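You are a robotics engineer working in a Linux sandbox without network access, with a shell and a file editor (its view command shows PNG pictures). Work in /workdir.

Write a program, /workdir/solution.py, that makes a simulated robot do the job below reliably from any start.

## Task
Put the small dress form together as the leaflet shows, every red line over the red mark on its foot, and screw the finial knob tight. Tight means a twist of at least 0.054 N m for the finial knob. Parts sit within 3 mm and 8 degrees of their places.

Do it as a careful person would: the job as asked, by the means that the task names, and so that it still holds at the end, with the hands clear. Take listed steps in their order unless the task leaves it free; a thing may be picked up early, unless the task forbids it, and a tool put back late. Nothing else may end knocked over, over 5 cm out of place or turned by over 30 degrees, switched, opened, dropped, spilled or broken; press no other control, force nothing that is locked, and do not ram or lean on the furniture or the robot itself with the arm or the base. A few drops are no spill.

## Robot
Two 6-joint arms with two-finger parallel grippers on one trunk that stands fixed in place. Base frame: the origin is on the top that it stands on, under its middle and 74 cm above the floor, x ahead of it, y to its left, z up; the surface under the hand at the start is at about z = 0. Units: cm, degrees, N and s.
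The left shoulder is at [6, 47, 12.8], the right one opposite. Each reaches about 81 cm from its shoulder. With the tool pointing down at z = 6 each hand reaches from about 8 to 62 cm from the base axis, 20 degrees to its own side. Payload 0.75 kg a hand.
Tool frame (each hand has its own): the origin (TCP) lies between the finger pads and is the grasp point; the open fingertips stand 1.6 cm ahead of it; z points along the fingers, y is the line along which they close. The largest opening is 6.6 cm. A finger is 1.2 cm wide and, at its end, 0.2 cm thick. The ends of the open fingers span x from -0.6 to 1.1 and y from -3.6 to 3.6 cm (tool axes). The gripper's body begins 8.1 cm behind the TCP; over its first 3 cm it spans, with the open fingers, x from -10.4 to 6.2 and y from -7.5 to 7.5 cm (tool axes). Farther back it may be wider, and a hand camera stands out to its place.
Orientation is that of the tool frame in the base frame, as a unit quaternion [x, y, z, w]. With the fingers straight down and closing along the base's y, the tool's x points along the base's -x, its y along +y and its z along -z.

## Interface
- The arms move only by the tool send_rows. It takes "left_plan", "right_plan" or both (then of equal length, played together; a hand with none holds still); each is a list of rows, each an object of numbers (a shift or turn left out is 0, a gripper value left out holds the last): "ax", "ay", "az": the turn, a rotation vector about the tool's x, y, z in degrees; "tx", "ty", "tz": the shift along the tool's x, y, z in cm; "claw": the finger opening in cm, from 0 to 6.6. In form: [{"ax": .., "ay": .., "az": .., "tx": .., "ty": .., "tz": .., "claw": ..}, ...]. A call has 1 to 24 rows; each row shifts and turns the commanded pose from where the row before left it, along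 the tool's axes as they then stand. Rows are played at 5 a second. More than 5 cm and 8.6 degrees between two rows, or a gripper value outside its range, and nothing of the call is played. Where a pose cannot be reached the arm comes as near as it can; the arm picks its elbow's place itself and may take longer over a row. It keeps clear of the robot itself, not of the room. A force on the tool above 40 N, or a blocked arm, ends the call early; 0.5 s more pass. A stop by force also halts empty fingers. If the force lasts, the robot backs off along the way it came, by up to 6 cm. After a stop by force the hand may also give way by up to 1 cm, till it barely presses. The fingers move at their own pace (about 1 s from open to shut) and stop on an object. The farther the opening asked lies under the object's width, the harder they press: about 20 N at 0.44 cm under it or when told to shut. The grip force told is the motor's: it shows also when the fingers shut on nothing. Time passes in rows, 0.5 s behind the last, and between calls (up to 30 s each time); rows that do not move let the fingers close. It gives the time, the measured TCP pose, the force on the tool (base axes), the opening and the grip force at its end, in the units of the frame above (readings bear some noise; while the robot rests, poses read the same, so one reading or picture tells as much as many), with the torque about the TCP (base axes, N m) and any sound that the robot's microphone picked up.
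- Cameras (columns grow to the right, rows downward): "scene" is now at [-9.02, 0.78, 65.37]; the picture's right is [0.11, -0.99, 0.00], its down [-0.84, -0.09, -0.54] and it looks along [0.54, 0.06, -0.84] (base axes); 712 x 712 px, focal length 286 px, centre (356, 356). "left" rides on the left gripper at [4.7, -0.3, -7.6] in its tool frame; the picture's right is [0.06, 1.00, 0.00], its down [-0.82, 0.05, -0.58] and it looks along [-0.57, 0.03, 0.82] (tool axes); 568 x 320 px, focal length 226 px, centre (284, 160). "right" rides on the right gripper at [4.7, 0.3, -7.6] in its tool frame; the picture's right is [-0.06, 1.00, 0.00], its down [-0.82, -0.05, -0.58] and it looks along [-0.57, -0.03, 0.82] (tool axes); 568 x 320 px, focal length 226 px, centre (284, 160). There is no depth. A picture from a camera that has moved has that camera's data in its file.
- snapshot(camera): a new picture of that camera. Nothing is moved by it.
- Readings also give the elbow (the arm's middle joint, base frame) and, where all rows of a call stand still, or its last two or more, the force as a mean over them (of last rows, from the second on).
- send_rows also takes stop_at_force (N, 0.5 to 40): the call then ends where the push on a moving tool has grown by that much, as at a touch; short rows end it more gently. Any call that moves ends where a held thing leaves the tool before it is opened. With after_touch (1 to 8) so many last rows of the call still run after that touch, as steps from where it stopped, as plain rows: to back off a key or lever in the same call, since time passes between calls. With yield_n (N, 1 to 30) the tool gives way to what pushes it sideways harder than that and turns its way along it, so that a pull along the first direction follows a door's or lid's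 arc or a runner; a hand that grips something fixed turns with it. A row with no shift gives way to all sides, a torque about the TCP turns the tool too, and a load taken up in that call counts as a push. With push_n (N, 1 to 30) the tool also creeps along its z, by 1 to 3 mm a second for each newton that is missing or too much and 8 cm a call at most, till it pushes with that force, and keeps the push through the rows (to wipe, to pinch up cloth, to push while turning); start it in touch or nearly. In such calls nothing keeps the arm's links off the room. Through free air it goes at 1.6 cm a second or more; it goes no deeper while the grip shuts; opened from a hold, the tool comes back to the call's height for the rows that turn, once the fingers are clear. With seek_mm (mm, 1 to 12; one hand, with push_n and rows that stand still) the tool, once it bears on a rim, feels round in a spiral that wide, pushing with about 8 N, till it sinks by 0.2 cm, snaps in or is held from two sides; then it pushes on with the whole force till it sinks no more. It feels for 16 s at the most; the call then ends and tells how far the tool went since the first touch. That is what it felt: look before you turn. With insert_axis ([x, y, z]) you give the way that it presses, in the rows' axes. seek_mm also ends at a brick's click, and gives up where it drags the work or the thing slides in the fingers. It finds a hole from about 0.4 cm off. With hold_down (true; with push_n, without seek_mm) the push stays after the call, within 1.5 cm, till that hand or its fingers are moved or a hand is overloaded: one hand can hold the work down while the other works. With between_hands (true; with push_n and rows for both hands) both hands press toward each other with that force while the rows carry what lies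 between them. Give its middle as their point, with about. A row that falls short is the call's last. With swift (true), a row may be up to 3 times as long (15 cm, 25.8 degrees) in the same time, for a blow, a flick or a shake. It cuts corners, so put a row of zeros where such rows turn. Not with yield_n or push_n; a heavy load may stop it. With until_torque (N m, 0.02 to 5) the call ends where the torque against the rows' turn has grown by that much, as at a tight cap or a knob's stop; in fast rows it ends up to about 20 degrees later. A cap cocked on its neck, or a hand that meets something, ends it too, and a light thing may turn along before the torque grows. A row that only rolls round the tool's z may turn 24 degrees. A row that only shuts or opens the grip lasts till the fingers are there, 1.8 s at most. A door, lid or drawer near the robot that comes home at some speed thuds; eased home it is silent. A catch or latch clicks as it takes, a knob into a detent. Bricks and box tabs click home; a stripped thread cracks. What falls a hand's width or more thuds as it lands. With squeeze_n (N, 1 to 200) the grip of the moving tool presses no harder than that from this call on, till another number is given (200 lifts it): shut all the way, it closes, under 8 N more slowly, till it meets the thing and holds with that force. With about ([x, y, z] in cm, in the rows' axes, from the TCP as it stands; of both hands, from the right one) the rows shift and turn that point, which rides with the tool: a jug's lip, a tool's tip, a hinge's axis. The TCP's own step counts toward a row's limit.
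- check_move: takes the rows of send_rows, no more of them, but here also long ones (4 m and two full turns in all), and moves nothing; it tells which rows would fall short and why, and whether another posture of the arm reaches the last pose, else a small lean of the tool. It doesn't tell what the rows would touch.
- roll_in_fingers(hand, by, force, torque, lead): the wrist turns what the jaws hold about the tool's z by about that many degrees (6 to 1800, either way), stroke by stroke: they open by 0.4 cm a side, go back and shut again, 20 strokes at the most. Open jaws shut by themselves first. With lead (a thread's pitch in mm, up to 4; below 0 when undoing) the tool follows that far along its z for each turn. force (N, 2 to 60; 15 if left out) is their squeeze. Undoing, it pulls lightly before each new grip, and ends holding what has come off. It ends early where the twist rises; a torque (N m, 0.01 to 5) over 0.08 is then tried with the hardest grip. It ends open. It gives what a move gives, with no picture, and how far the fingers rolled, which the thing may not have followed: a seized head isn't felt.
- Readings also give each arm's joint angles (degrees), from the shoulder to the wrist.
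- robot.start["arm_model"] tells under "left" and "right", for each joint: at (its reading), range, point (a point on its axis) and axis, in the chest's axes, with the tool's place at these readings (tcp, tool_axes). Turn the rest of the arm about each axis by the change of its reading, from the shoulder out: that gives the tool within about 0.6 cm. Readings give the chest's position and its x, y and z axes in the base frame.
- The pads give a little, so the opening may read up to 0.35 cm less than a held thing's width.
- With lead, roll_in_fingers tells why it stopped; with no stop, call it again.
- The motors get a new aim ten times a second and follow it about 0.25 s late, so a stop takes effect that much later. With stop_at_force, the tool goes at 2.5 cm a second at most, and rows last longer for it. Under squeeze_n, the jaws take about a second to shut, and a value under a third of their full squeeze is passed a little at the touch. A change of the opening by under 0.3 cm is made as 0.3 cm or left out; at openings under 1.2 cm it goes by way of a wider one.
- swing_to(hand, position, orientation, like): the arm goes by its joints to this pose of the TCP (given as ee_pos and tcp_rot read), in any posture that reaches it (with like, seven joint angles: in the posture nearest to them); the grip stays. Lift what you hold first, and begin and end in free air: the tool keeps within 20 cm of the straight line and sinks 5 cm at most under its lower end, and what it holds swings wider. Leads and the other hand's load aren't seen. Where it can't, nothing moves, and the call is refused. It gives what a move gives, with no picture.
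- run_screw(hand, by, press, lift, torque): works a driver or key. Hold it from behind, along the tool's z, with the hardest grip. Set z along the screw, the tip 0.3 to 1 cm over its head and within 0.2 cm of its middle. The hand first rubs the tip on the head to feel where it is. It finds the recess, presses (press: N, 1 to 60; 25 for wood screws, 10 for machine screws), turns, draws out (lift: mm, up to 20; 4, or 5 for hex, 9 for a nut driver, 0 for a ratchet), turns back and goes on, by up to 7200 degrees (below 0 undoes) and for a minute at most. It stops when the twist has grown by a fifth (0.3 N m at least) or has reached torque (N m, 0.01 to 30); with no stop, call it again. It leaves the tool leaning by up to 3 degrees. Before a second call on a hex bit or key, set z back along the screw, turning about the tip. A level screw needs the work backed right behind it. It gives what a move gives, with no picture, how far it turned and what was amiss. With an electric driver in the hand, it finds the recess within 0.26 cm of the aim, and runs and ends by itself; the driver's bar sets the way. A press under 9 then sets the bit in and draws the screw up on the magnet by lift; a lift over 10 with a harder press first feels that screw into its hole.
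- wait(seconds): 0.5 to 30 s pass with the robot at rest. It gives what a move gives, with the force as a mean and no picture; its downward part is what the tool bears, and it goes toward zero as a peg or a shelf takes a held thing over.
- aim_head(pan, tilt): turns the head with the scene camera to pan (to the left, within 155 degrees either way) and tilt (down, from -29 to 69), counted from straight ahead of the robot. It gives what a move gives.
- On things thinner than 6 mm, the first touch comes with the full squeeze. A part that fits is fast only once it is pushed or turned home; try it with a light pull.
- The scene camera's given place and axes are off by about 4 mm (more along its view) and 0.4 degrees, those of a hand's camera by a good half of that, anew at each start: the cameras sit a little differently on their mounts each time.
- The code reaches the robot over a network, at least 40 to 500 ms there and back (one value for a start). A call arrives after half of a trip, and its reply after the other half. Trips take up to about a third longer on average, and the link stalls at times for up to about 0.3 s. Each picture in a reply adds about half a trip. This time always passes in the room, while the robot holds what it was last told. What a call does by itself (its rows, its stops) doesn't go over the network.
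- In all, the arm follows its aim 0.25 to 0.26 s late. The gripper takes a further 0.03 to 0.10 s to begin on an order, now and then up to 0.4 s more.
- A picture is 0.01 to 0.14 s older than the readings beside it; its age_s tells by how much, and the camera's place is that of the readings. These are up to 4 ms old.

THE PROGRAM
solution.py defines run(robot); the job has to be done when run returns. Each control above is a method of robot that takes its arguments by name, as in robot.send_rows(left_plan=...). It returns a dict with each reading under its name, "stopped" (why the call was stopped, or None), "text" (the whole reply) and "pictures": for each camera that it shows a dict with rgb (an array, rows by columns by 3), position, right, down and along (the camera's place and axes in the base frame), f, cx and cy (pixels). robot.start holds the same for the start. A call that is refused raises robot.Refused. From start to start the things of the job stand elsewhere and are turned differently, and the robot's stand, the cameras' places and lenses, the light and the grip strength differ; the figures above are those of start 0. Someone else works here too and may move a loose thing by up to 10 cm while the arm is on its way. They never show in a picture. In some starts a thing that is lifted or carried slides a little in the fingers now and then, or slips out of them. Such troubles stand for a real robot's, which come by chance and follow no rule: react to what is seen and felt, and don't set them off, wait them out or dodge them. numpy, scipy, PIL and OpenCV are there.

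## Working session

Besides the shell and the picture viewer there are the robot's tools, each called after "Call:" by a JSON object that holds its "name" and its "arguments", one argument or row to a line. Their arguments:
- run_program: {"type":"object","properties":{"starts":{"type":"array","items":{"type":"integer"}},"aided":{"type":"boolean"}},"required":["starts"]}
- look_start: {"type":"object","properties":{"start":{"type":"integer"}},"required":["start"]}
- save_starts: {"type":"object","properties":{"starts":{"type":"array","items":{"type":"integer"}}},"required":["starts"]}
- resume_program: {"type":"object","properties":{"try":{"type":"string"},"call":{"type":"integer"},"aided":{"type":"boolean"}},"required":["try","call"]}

Start 0 reads:
clock: 0.0
left_ee_pos: [32.64, 13.33, 22.16]
left_tcp_rot: [0.003, 1.0, 0.007, -0.005]
left_contact_force: [-0.1, 0.1, 1.0]
left_wrist_torque: [0.05, 0.01, 0.02]
left_width: 6.6
left_finger_force: 0.0
left_joint angles: [51.7, 14.6, 0.0, 72.0, 0.0, 94.4, 51.3]
left_elbow: [14.3, 36.51, 40.28]
right_ee_pos: [32.09, -14.61, 22.19]
right_tcp_rot: [-0.003, 1.0, -0.006, -0.004]
right_contact_force: [0.7, 0.6, 0.3]
right_wrist_torque: [0.0, 0.0, 0.0]
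right_width: 6.6
right_finger_force: 0.0
right_joint angles: [51.2, 11.7, 0.0, 76.0, 0.0, 93.1, 50.8]
right_elbow: [13.49, -37.71, 40.98]
chest position: [-0.01, 0.01, 12.82]
chest axes: [[1.0, 0.0, 0.0], [0.0, 1.0, 0.0], [0.0, 0.0, 1.0]]
head pan, tilt: [6.4, 57.3]
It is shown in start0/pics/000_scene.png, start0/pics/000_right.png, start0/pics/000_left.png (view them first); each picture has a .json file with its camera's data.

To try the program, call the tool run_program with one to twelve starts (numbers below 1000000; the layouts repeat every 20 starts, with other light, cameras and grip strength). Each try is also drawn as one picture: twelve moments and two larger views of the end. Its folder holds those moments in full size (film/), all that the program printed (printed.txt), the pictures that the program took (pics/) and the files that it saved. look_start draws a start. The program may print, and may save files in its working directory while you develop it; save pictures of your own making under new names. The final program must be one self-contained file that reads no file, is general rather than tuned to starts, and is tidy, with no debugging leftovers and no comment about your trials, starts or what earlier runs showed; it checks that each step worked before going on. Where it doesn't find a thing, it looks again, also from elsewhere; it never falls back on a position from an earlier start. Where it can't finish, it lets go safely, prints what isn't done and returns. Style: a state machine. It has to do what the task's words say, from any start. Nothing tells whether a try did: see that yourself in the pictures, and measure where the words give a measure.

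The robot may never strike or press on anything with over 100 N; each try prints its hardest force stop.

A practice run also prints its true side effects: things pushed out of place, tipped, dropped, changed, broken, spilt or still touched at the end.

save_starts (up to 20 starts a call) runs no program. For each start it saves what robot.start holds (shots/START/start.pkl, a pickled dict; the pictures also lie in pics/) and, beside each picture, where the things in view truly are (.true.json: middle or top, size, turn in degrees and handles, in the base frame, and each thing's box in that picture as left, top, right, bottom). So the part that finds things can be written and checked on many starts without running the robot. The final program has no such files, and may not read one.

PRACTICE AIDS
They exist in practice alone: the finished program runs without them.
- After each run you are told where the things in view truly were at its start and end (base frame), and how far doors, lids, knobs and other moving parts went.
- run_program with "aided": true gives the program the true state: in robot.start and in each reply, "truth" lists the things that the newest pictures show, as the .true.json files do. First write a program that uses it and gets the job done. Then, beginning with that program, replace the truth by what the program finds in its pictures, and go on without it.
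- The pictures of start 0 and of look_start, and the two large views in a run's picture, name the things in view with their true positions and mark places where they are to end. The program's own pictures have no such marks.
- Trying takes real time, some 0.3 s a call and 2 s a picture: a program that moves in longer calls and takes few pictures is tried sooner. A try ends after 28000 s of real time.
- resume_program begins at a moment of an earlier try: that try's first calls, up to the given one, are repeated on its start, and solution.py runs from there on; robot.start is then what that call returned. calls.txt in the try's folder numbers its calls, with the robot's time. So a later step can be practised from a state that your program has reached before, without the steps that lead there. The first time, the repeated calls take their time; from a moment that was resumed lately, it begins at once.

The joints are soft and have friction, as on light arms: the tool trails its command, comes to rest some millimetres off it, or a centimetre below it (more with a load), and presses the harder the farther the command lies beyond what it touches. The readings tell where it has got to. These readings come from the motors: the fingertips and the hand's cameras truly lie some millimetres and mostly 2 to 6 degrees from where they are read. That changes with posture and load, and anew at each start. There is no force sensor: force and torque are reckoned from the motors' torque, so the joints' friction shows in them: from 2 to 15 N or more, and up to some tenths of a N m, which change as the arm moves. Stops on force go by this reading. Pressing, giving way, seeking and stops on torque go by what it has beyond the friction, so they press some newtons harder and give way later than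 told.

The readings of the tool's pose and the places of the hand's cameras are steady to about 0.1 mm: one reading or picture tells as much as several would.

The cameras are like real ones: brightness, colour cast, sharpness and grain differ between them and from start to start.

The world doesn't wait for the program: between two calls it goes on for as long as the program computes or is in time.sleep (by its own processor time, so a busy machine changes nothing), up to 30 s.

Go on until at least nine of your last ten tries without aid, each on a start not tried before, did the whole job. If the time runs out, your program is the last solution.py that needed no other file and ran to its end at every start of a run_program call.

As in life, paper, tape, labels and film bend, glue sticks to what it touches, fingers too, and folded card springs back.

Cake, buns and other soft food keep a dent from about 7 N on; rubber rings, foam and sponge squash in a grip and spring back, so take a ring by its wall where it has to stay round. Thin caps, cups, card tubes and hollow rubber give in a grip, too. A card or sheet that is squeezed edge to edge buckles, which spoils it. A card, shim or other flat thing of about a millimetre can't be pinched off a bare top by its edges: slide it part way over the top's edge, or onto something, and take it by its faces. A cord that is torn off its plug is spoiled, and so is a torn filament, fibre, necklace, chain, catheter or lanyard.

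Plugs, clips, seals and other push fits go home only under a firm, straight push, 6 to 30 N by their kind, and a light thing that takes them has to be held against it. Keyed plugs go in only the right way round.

```bash
cd /workdir; ls -laR . | head -50; cat start0/pics/*.json; nproc; python3 -c "import cv2, scipy, numpy; print(cv2.__version__, scipy.__version__, numpy.__version__)"; pip list 2>/dev/null
```

```text
.:
total 16
drwxr-xr-x  4 agent agent 4096 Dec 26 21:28 .
drwxr-xr-x 22 root  root  4096 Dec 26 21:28 ..
drwxr-xr-x  2 agent agent 4096 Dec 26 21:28 pics
drwxr-xr-x  3 agent agent 4096 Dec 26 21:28 start0

./pics:
total 8
drwxr-xr-x 2 agent agent 4096 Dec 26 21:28 .
drwxr-xr-x 4 agent agent 4096 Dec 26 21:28 ..

./start0:
total 12
drwxr-xr-x 3 agent agent 4096 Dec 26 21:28 .
drwxr-xr-x 4 agent agent 4096 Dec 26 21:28 ..
drwxr-xr-x 2 agent agent 4096 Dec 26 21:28 pics

./start0/pics:
total 1104
drwxr-xr-x 2 agent agent   4096 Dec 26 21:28 .
drwxr-xr-x 3 agent agent   4096 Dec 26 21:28 ..
-rw-r--r-- 1 agent agent    194 Jan  1  1970 000_left.json
-rw-r--r-- 1 agent agent 238306 Jan  1  1970 000_left.png
-rw-r--r-- 1 agent agent    196 Jan  1  1970 000_right.json
-rw-r--r-- 1 agent agent 231918 Jan  1  1970 000_right.png
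-rw-r--r-- 1 agent agent    194 Jan  1  1970 000_scene.json
-rw-r--r-- 1 agent agent 631712 Jan  1  1970 000_scene.png
{"position": [27.97, 12.95, 29.76], "right": [-0.055, 0.9984, 0.0137], "down": [0.8223, 0.0375, 0.5677], "along": [0.5663, 0.0425, -0.8231], "f": 225.7, "cx": 284.0, "cy": 160.0, "age_s": 0.042}{"position": [27.54, -14.27, 29.76], "right": [0.0545, 0.9984, -0.0122], "down": [0.8212, -0.0378, 0.5694], "along": [0.568, -0.041, -0.8219], "f": 225.7, "cx": 284.0, "cy": 160.0, "age_s": 0.053}{"position": [-9.02, 0.78, 65.37], "right": [0.1106, -0.9939, 0.0], "down": [-0.8365, -0.0931, -0.5401], "along": [0.5368, 0.0597, -0.8416], "f": 286.4, "cx": 356.0, "cy": 356.0, "age_s": 0.053}2
4.12.0 1.16.1 2.3.5
```

View /workdir/start0/pics/000_scene.png

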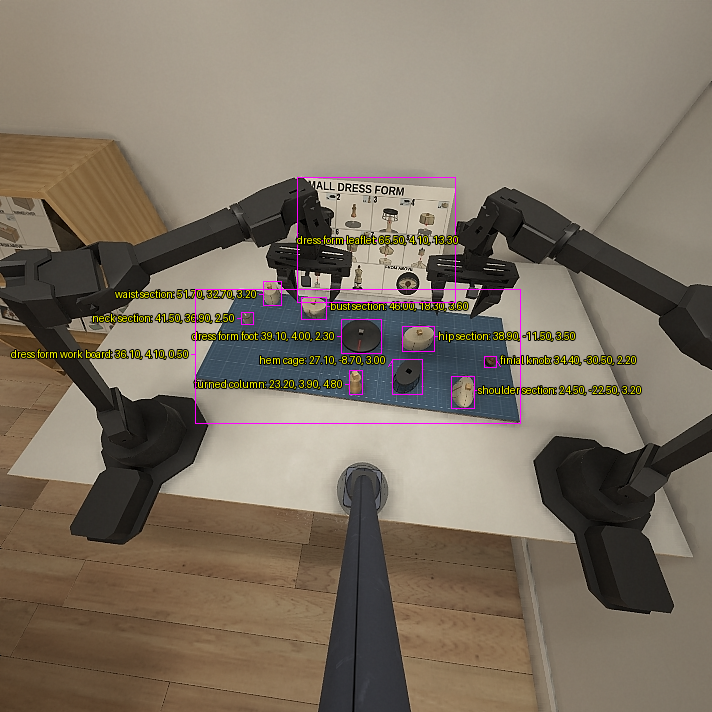

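View /workdir/start0/pics/000_right.png

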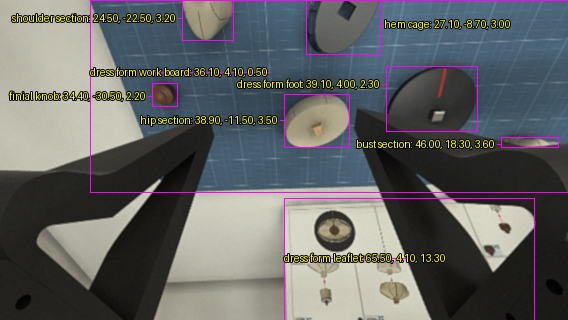

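View /workdir/start0/pics/000_left.png

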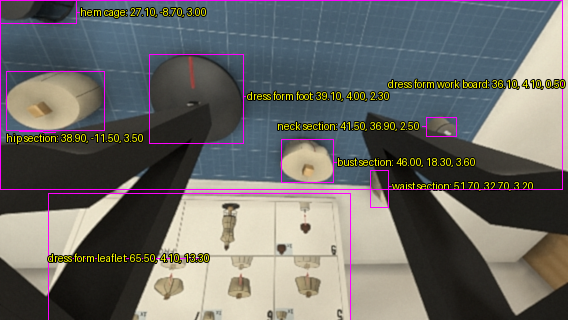

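Call:
{"name": "save_starts", "arguments": {
  "starts": [0,1,2,3,4,5,6,7,8,9,10,11,12,13,14,15,16,17,18,19]
}}

```text
shots/0: start.pkl, pics/000_scene.true.json, pics/000_right.true.json, pics/000_left.true.json
shots/1: start.pkl, pics/000_scene.true.json, pics/000_right.true.json, pics/000_left.true.json
shots/2: start.pkl, pics/000_scene.true.json, pics/000_right.true.json, pics/000_left.true.json
shots/3: start.pkl, pics/000_scene.true.json, pics/000_right.true.json, pics/000_left.true.json
shots/4: start.pkl, pics/000_scene.true.json, pics/000_right.true.json, pics/000_left.true.json
shots/5: start.pkl, pics/000_scene.true.json, pics/000_right.true.json, pics/000_left.true.json
shots/6: start.pkl, pics/000_scene.true.json, pics/000_right.true.json, pics/000_left.true.json
shots/7: start.pkl, pics/000_scene.true.json, pics/000_right.true.json, pics/000_left.true.json
shots/8: start.pkl, pics/000_scene.true.json, pics/000_right.true.json, pics/000_left.true.json
shots/9: start.pkl, pics/000_scene.true.json, pics/000_right.true.json, pics/000_left.true.json
shots/10: start.pkl, pics/000_scene.true.json, pics/000_right.true.json, pics/000_left.true.json
shots/11: start.pkl, pics/000_scene.true.json, pics/000_right.true.json, pics/000_left.true.json
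shots/12: start.pkl, pics/000_scene.true.json, pics/000_right.true.json, pics/000_left.true.json
shots/13: start.pkl, pics/000_scene.true.json, pics/000_right.true.json, pics/000_left.true.json
shots/14: start.pkl, pics/000_scene.true.json, pics/000_right.true.json, pics/000_left.true.json
shots/15: start.pkl, pics/000_scene.true.json, pics/000_right.true.json, pics/000_left.true.json
shots/16: start.pkl, pics/000_scene.true.json, pics/000_right.true.json, pics/000_left.true.json
shots/17: start.pkl, pics/000_scene.true.json, pics/000_right.true.json, pics/000_left.true.json
shots/18: start.pkl, pics/000_scene.true.json, pics/000_right.true.json, pics/000_left.true.json
shots/19: start.pkl, pics/000_scene.true.json, pics/000_right.true.json, pics/000_left.true.json
```

Call:
{"name": "look_start", "arguments": {
  "start": 1
}}

```text
clock: 0.0
left_ee_pos: [34.55, 6.93, 22.04]
left_tcp_rot: [0.002, 1.0, 0.007, -0.004]
left_contact_force: [-0.8, 0.4, 0.9]
left_wrist_torque: [0.0, 0.01, 0.04]
left_width: 6.61
left_finger_force: 0.0
left_joint angles: [54.5, 30.2, 0.0, 47.8, 0.0, 103.0, 54.3]
left_elbow: [17.7, 30.51, 35.7]
right_ee_pos: [36.69, -19.81, 22.22]
right_tcp_rot: [-0.003, 1.0, -0.005, -0.005]
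right_contact_force: [0.3, -0.1, 0.0]
right_wrist_torque: [0.0, -0.05, 0.01]
right_width: 6.61
right_finger_force: 0.0
right_joint angles: [41.6, 10.5, 0.0, 77.7, -0.1, 92.7, 41.2]
right_elbow: [14.52, -39.5, 41.19]
chest position: [-0.03, 0.0, 12.81]
chest axes: [[1.0, 0.0004, 0.0], [-0.0004, 1.0, 0.0], [0.0, 0.0, 1.0]]
head pan, tilt: [-2.1, 62.4]
pictures: runs/002_start1/pics/000_scene.png, runs/002_start1/pics/000_right.png, runs/002_start1/pics/000_left.png
```

```bash
cd /workdir; cat shots/0/pics/000_scene.true.json; echo; python3 -c "
import pickle
d=pickle.load(open('shots/0/start.pkl','rb'))
for k,v in d.items():
    if k=='pictures':
        for c,p in v.items(): print(c,{a:(b if a!='rgb' else b.shape) for a,b in p.items()})
    else: print(k,':',v)
"; ls shots/0/pics
```

```text
{"time_s": 0.0, "things": [{"name": "dress form foot", "centre": [39.1, 4.0, 2.3], "size": [11.2, 11.2, 2.8], "yaw": -92.0, "tilt": 0, "foot_top_z": [0.9, 3.7], "box": [341, 319, 381, 353]}, {"name": "turned column", "centre": [23.2, 3.9, 4.8], "size": [3.2, 3.2, 7.8], "yaw": -149.0, "tilt": 0, "foot_top_z": [0.9, 8.7], "box": [349, 370, 362, 394]}, {"name": "hem cage", "centre": [27.1, -8.7, 3.0], "size": [9.3, 6.1, 4.2], "yaw": -32.0, "tilt": 0, "foot_top_z": [0.9, 5.1], "box": [392, 359, 422, 394]}, {"name": "hip section", "centre": [38.9, -11.5, 3.5], "size": [8.6, 5.5, 5.2], "yaw": 109.0, "tilt": 0, "foot_top_z": [0.9, 6.1], "box": [402, 326, 434, 351]}, {"name": "waist section", "centre": [51.7, 32.7, 3.2], "size": [7.9, 5.1, 4.6], "yaw": 19.0, "tilt": 0, "foot_top_z": [0.9, 5.5], "box": [263, 281, 281, 305]}, {"name": "bust section", "centre": [46.0, 18.3, 3.6], "size": [7.3, 5.4, 5.4], "yaw": -106.0, "tilt": 0, "foot_top_z": [0.9, 6.3], "box": [301, 297, 326, 319]}, {"name":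 "shoulder section", "centre": [24.5, -22.5, 3.2], "size": [8.5, 5.1, 4.6], "yaw": 169.0, "tilt": 0, "foot_top_z": [0.9, 5.5], "box": [451, 376, 474, 408]}, {"name": "neck section", "centre": [41.5, 36.9, 2.5], "size": [2.7, 2.7, 3.2], "yaw": 89.0, "tilt": 0, "foot_top_z": [0.9, 4.1], "box": [241, 312, 253, 324]}, {"name": "finial knob", "centre": [34.4, -30.5, 2.2], "size": [2.7, 2.7, 2.5], "yaw": 118.0, "tilt": 0, "foot_top_z": [0.9, 3.4], "box": [484, 356, 496, 367]}, {"name": "dress form work board", "centre": [36.1, 4.1, 0.5], "size": [80.0, 32.0, 0.9], "yaw": -92.0, "tilt": 0, "foot_top_z": [0.0, 0.9], "box": [195, 289, 520, 423]}, {"name": "dress form leaflet", "centre": [65.5, 4.1, 13.3], "size": [42.0, 19.3, 26.5], "yaw": -91.0, "tilt": 0, "foot_top_z": [0.0, 26.5], "box": [297, 177, 455, 302]}]}
stopped : None
text : clock: 0.0
left_ee_pos: [32.64, 13.33, 22.16]
left_tcp_rot: [0.003, 1.0, 0.007, -0.005]
left_contact_force: [-0.1, 0.1, 1.0]
left_wrist_torque: [0.05, 0.01, 0.02]
left_width: 6.6
left_finger_force: 0.0
left_joint angles: [51.7, 14.6, 0.0, 72.0, 0.0, 94.4, 51.3]
left_elbow: [14.3, 36.51, 40.28]
right_ee_pos: [32.09, -14.61, 22.19]
right_tcp_rot: [-0.003, 1.0, -0.006, -0.004]
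right_contact_force: [0.7, 0.6, 0.3]
right_wrist_torque: [0.0, 0.0, 0.0]
right_width: 6.6
right_finger_force: 0.0
right_joint angles: [51.2, 11.7, 0.0, 76.0, 0.0, 93.1, 50.8]
right_elbow: [13.49, -37.71, 40.98]
chest position: [-0.01, 0.01, 12.82]
chest axes: [[1.0, 0.0, 0.0], [0.0, 1.0, 0.0], [0.0, 0.0, 1.0]]
head pan, tilt: [6.4, 57.3]
clock : 0.0
left_ee_pos : [32.64, 13.33, 22.16]
left_tcp_rot : [0.003, 1.0, 0.007, -0.005]
left_contact_force : [-0.1, 0.1, 1.0]
left_wrist_torque : [0.05, 0.01, 0.02]
left_width : 6.6
left_finger_force : 0.0
left_joint angles : [51.7, 14.6, 0.0, 72.0, 0.0, 94.4, 51.3]
left_elbow : [14.3, 36.51, 40.28]
right_ee_pos : [32.09, -14.61, 22.19]
right_tcp_rot : [-0.003, 1.0, -0.006, -0.004]
right_contact_force : [0.7, 0.6, 0.3]
right_wrist_torque : [0.0, 0.0, 0.0]
right_width : 6.6
right_finger_force : 0.0
right_joint angles : [51.2, 11.7, 0.0, 76.0, 0.0, 93.1, 50.8]
right_elbow : [13.49, -37.71, 40.98]
chest position : [-0.01, 0.01, 12.82]
chest axes : [[1.0, 0.0, 0.0], [0.0, 1.0, 0.0], [0.0, 0.0, 1.0]]
head pan, tilt : [6.4, 57.3]
scene {'position': array([-9.02,  0.78, 65.37]), 'right': array([ 0.1106, -0.9939,  0.    ]), 'down': array([-0.8365, -0.0931, -0.5401]), 'along': array([ 0.5368,  0.0597, -0.8416]), 'f': 286.4, 'cx': 356.0, 'cy': 356.0, 'age_s': 0.053, 'rgb': (712, 712, 3)}
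right {'position': array([ 27.54, -14.27,  29.76]), 'right': array([ 0.0545,  0.9984, -0.0122]), 'down': array([ 0.8212, -0.0378,  0.5694]), 'along': array([ 0.568 , -0.041 , -0.8219]), 'f': 225.7, 'cx': 284.0, 'cy': 160.0, 'age_s': 0.053, 'rgb': (320, 568, 3)}
left {'position': array([27.97, 12.95, 29.76]), 'right': array([-0.055 ,  0.9984,  0.0137]), 'down': array([0.8223, 0.0375, 0.5677]), 'along': array([ 0.5663,  0.0425, -0.8231]), 'f': 225.7, 'cx': 284.0, 'cy': 160.0, 'age_s': 0.042, 'rgb': (320, 568, 3)}
arm_model : {'left': {'at': [51.68, 14.59, 0.0, 71.99, 0.03, 94.4, 51.33], 'range': [[-175.0, 175.0], [-104.0, 70.0], [0.0, 0.0], [2.0, 178.0], [-175.0, 175.0], [-105.0, 126.0], [-175.0, 175.0]], 'point': [[6.0, 47.0, -4.8], [6.0, 47.0, 0.0], [6.0, 47.0, 0.0], [14.26, 36.55, 27.54], [26.64, 20.88, 28.73], [32.83, 13.05, 29.32], [32.71, 13.19, 18.85]], 'axis': [[0.0, 0.0, -1.0], [0.7846, 0.6201, 0.0], [0.0, 0.0, 0.0], [0.7846, 0.6201, 0.0], [-0.619, 0.7832, -0.0596], [0.7846, 0.62, -0.0004], [0.011, -0.0133, 0.9999]], 'slides': [False, False, False, False, False, False, False], 'tcp': [32.62, 13.32, 9.35], 'tool_axes': [[-0.9999, 0.0052, 0.0103], [0.0054, 0.9999, 0.0132], [-0.0102, 0.0133, -0.9999]]}, 'right': {'at': [51.18, 11.72, 0.0, 75.99, -0.03, 93.15, 50.83], 'range': [[-175.0, 175.0], [-104.0, 70.0], [0.0, 0.0], [2.0, 178.0], [-175.0, 175.0], [-105.0, 126.0], [-175.0, 175.0]], 'point': [[6.0, -47.0, -4.8], [6.0, -47.0, 0.0], [6.0, -47.0, 0.0], [13.48, -37.71, 28.17], [26.0, -22.14, 28.96], [32.27, -14.35, 29.36], [32.17, -14.48, 18.89]], 'axis': [[0.0, 0.0, 1.0], [-0.7792, 0.6268, 0.0], [0.0, 0.0, 0.0], [-0.7792, 0.6268, 0.0], [0.6263, 0.7785, 0.0399], [-0.7791, 0.6268, -0.0005], [-0.0091, -0.0121, -0.9999]], 'slides': [False, False, False, False, False, False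, False], 'tcp': [32.09, -14.59, 9.39], 'tool_axes': [[-1.0, -0.0053, 0.0083], [-0.0054, 0.9999, -0.012], [-0.0083, -0.0121, -0.9999]]}}
000_left.json
000_left.png
000_left.true.json
000_right.json
000_right.png
000_right.true.json
000_scene.json
000_scene.png
000_scene.true.json
```

View /workdir/runs/002_start1/pics/000_scene.png

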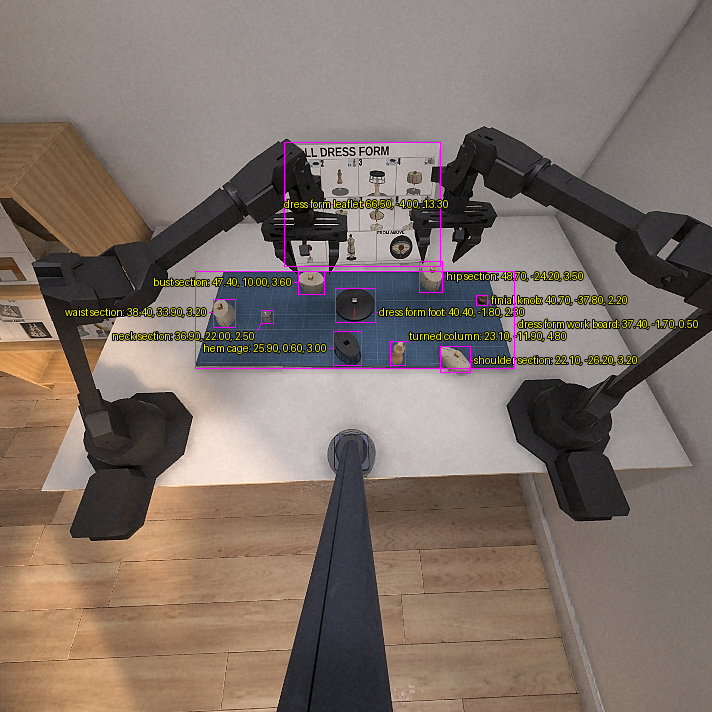

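```bash
cd /workdir; python3 -c "
import json
for s in range(20):
    d=json.load(open(f'shots/{s}/pics/000_scene.true.json'))
    print(s, ' | '.join(f\"{t['name'].replace('dress form ','').split()[0]} {t['centre'][0]:.0f},{t['centre'][1]:.0f} {t['yaw']:.0f}\" for t in d['things']))
print()
import collections
sz=collections.defaultdict(set)
for s in range(20):
    d=json.load(open(f'shots/{s}/pics/000_scene.true.json'))
    for t in d['things']: sz[t['name']].add((tuple(t['size']),tuple(t['foot_top_z']),t['tilt']))
for k,v in sz.items(): print(k,v)
"
python3 -c "
import cv2, numpy as np
ims=[]
for s in range(6):
    im=cv2.imread(f'/workdir/shots/{s}/pics/000_scene.png')
    ims.append(cv2.resize(im[130:450,170:550],None,fx=1.7,fy=1.7,interpolation=cv2.INTER_CUBIC))
cv2.imwrite('/workdir/pics/m.png',np.vstack([np.hstack(ims[:3]),np.hstack(ims[3:])]))
"
```

```text
0 foot 39,4 -92 | turned 23,4 -149 | hem 27,-9 -32 | hip 39,-12 109 | waist 52,33 19 | bust 46,18 -106 | shoulder 24,-22 169 | neck 42,37 89 | finial 34,-30 118 | work 36,4 -92 | leaflet 66,4 -91
1 foot 40,-2 -92 | turned 23,-12 68 | hem 26,1 36 | hip 49,-24 12 | waist 38,34 -168 | bust 47,10 78 | shoulder 22,-26 44 | neck 37,22 74 | finial 41,-38 52 | work 37,-2 -92 | leaflet 66,-4 -90
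2 foot 38,-1 111 | turned 24,-3 23 | hem 22,-12 -143 | hip 38,-16 -174 | waist 55,28 -52 | bust 50,15 -10 | shoulder 29,-36 160 | neck 35,22 -107 | finial 38,-30 -101 | work 38,-2 -90 | leaflet 66,-1 -89
3 foot 36,2 23 | turned 22,-6 67 | hem 21,10 -69 | hip 38,-11 -90 | waist 34,18 -135 | bust 50,2 123 | shoulder 29,-26 -59 | neck 52,31 109 | finial 50,-25 -2 | work 37,3 -93 | leaflet 66,6 -90
4 foot 44,2 -174 | turned 11,-19 -107 | hem 23,4 -32 | hip 41,-11 -116 | waist 45,37 -108 | bust 38,14 80 | shoulder 24,-34 158 | neck 36,37 20 | finial 52,-24 82 | work 34,1 -90 | leaflet 62,1 -90
5 foot 36,6 176 | turned 25,-9 69 | hem 27,18 164 | hip 50,-12 -94 | waist 36,41 66 | bust 44,18 57 | shoulder 28,-25 -8 | neck 52,36 170 | finial 36,-17 -162 | work 37,8 -89 | leaflet 65,7 -89
6 foot 46,-6 27 | turned 23,1 -145 | hem 22,14 -7 | hip 47,-22 85 | waist 44,35 -52 | bust 40,9 87 | shoulder 22,-24 148 | neck 34,35 112 | finial 48,-38 -51 | work 37,-3 -91 | leaflet 66,-6 -91
7 foot 41,1 -95 | turned 24,3 -174 | hem 23,13 135 | hip 46,-15 151 | waist 35,34 157 | bust 44,24 -94 | shoulder 22,-26 21 | neck 44,36 6 | finial 49,-23 37 | work 36,2 -90 | leaflet 65,2 -87
8 foot 42,6 -144 | turned 16,-12 83 | hem 27,15 -9 | hip 35,-12 -149 | waist 46,42 -149 | bust 39,21 175 | shoulder 22,-26 78 | neck 54,36 -83 | finial 48,-23 165 | work 38,4 -91 | leaflet 66,6 -90
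9 foot 38,2 -20 | turned 29,-12 -11 | hem 23,11 73 | hip 40,-15 152 | waist 33,26 118 | bust 42,14 -9 | shoulder 22,-21 9 | neck 41,26 -53 | finial 42,-28 -48 | work 38,3 -89 | leaflet 66,6 -90
10 foot 47,-10 -114 | turned 31,-26 31 | hem 22,9 -94 | hip 51,-26 -74 | waist 48,26 128 | bust 50,10 84 | shoulder 26,-36 123 | neck 40,22 -174 | finial 37,-44 147 | work 38,-9 -89 | leaflet 66,-9 -90
11 foot 30,-10 -172 | turned 21,8 138 | hem 15,-17 -5 | hip 43,-22 157 | waist 31,32 110 | bust 44,6 97 | shoulder 17,-27 138 | neck 39,26 -173 | finial 33,-36 -12 | work 33,-1 -88 | leaflet 61,2 -90
12 foot 46,-11 -82 | turned 29,0 -154 | hem 31,12 66 | hip 51,7 88 | waist 51,35 180 | bust 49,21 16 | shoulder 32,-27 -146 | neck 36,34 -19 | finial 48,-28 -170 | work 37,5 -89 | leaflet 66,6 -90
13 foot 31,-4 -78 | turned 12,-7 -96 | hem 20,12 -58 | hip 42,-9 -90 | waist 36,34 -86 | bust 39,12 -4 | shoulder 27,-24 13 | neck 36,25 -150 | finial 45,-36 101 | work 34,-4 -90 | leaflet 62,-4 -90
14 foot 30,-4 -112 | turned 19,-16 -88 | hem 24,12 107 | hip 36,-18 50 | waist 28,28 -48 | bust 40,18 -64 | shoulder 25,-27 -61 | neck 54,20 -100 | finial 45,-41 78 | work 34,-4 -90 | leaflet 61,-4 -91
15 foot 46,-12 -168 | turned 30,-10 -102 | hem 21,6 -80 | hip 45,2 -90 | waist 48,26 -45 | bust 51,11 -164 | shoulder 29,-37 -177 | neck 39,28 144 | finial 52,-38 176 | work 38,-9 -91 | leaflet 66,-9 -90
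16 foot 30,-4 -75 | turned 21,-16 39 | hem 23,9 20 | hip 34,-17 -148 | waist 31,22 111 | bust 40,14 72 | shoulder 28,-39 -37 | neck 52,28 -103 | finial 45,-30 -51 | work 33,-4 -89 | leaflet 62,-3 -90
17 foot 36,6 -9 | turned 24,11 96 | hem 26,-6 -81 | hip 40,-7 67 | waist 36,37 -7 | bust 50,20 -5 | shoulder 27,-22 176 | neck 45,32 26 | finial 39,-21 85 | work 36,5 -92 | leaflet 66,4 -89
18 foot 41,-0 102 | turned 18,-19 114 | hem 25,-2 116 | hip 39,-16 -99 | waist 28,32 -80 | bust 35,17 -26 | shoulder 18,-28 103 | neck 28,9 -86 | finial 30,-28 178 | work 33,-4 -88 | leaflet 62,1 -90
19 foot 36,-1 -92 | turned 24,3 106 | hem 19,-7 86 | hip 42,-15 -114 | waist 41,28 -126 | bust 36,10 -11 | shoulder 24,-22 -20 | neck 40,36 137 | finial 37,-32 84 | work 33,-0 -92 | leaflet 62,1 -90

dress form foot {((11.2, 11.2, 2.8), (0.9, 3.7), 0)}
turned column {((3.2, 3.2, 7.8), (-0.7, 3.5), 94), ((3.2, 3.2, 7.8), (-0.7, 3.6), 94), ((3.2, 3.2, 7.8), (0.9, 8.7), 0)}
hem cage {((9.3, 6.1, 4.2), (-0.2, 5.6), 13), ((9.3, 6.1, 4.2), (0.9, 5.1), 0), ((9.3, 6.1, 4.2), (-0.3, 6.0), 14), ((9.3, 6.1, 4.2), (-0.1, 5.6), 9)}
hip section {((8.6, 5.5, 5.2), (0.9, 6.1), 0)}
waist section {((7.9, 5.1, 4.6), (0.9, 5.5), 0), ((7.9, 5.1, 4.6), (-0.3, 6.2), 13)}
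bust section {((7.3, 5.4, 5.4), (0.9, 6.3), 0)}
shoulder section {((8.5, 5.1, 4.6), (0.9, 5.5), 0)}
neck section {((2.7, 2.7, 3.2), (0.9, 4.1), 0), ((2.7, 2.7, 3.2), (-1.1, 3.7), 137), ((2.7, 2.7, 3.2), (-1.2, 3.8), 137)}
finial knob {((2.7, 2.7, 2.5), (0.9, 3.4), 0), ((2.7, 2.7, 2.5), (-0.5, 3.2), 85)}
dress form work board {((80.0, 32.0, 0.9), (0.0, 0.9), 0)}
dress form leaflet {((42.0, 19.3, 26.5), (0.0, 26.5), 0)}
```

View /workdir/pics/m.png

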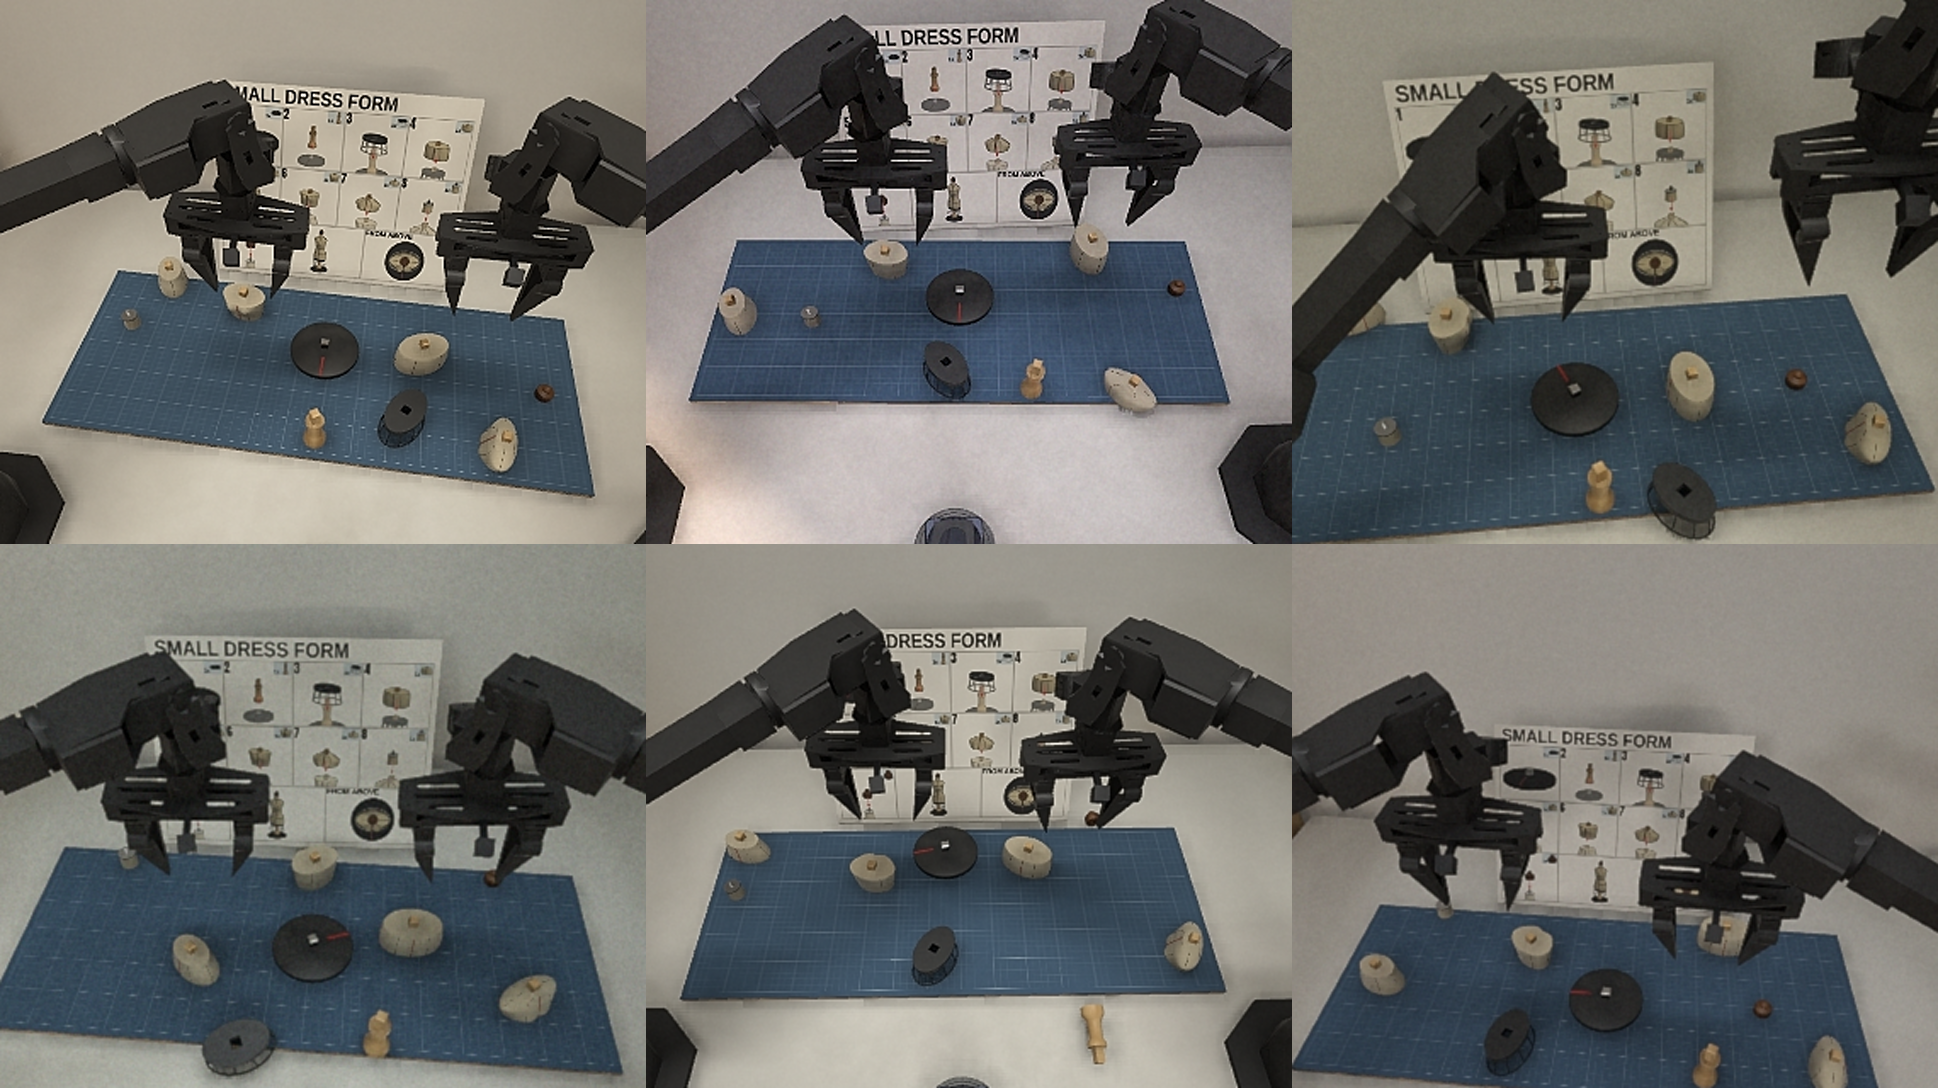

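```bash
cd /workdir; python3 -c "
import json
for s in range(20):
    d=json.load(open(f'shots/{s}/pics/000_scene.true.json'))
    for t in d['things']:
        if t['tilt']!=0: print(s,t)
    print(s,len(d['things']))
"
python3 -c "
import cv2, numpy as np
for k,ss in enumerate([range(6,12),range(12,18),[18,19,4,0,1,2]]):
  ims=[]
  for s in ss:
    im=cv2.imread(f'/workdir/shots/{s}/pics/000_scene.png')
    im=cv2.resize(im[150:470,150:560],None,fx=1.6,fy=1.6,interpolation=cv2.INTER_CUBIC)
    cv2.putText(im,str(s),(10,30),0,1,(0,0,255),2)
    ims.append(im)
  cv2.imwrite(f'/workdir/pics/m{k}.png',np.vstack([np.hstack(ims[:3]),np.hstack(ims[3:])]))
"
```

```text
0 11
1 11
2 {'name': 'waist section', 'centre': [55.4, 28.4, 2.9], 'size': [7.9, 5.1, 4.6], 'yaw': -52.0, 'tilt': 13, 'foot_top_z': [-0.3, 6.2], 'box': [202, 308, 225, 328]}
2 11
3 {'name': 'hem cage', 'centre': [20.7, 10.5, 2.8], 'size': [9.3, 6.1, 4.2], 'yaw': -69.0, 'tilt': 14, 'foot_top_z': [-0.3, 6.0], 'box': [289, 409, 333, 443]}
3 11
4 {'name': 'turned column', 'centre': [11.1, -18.6, 1.4], 'size': [3.2, 3.2, 7.8], 'yaw': -107.0, 'tilt': 94, 'foot_top_z': [-0.7, 3.5], 'box': [425, 401, 441, 436]}
4 {'name': 'finial knob', 'centre': [51.8, -24.3, 1.4], 'size': [2.7, 2.7, 2.5], 'yaw': 82.0, 'tilt': 85, 'foot_top_z': [-0.5, 3.2], 'box': [428, 287, 436, 296]}
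4 11
5 11
6 11
7 11
8 {'name': 'turned column', 'centre': [15.6, -11.5, 1.4], 'size': [3.2, 3.2, 7.8], 'yaw': 83.0, 'tilt': 94, 'foot_top_z': [-0.7, 3.6], 'box': [405, 380, 419, 417]}
8 11
9 11
10 11
11 {'name': 'hem cage', 'centre': [15.3, -16.7, 2.8], 'size': [9.3, 6.1, 4.2], 'yaw': -5.0, 'tilt': 9, 'foot_top_z': [-0.1, 5.6], 'box': [425, 374, 459, 422]}
11 11
12 11
13 {'name': 'turned column', 'centre': [11.7, -7.1, 1.4], 'size': [3.2, 3.2, 7.8], 'yaw': -96.0, 'tilt': 94, 'foot_top_z': [-0.7, 3.5], 'box': [374, 439, 387, 476]}
13 11
14 {'name': 'neck section', 'centre': [53.9, 20.2, 1.3], 'size': [2.7, 2.7, 3.2], 'yaw': -100.0, 'tilt': 137, 'foot_top_z': [-1.1, 3.7], 'box': [255, 337, 269, 348]}
14 11
15 {'name': 'hem cage', 'centre': [21.1, 6.3, 2.7], 'size': [9.3, 6.1, 4.2], 'yaw': -80.0, 'tilt': 13, 'foot_top_z': [-0.2, 5.6], 'box': [287, 368, 330, 399]}
15 11
16 {'name': 'neck section', 'centre': [52.0, 28.3, 1.3], 'size': [2.7, 2.7, 3.2], 'yaw': -103.0, 'tilt': 137, 'foot_top_z': [-1.2, 3.8], 'box': [192, 352, 204, 363]}
16 11
17 11
18 11
19 11
```

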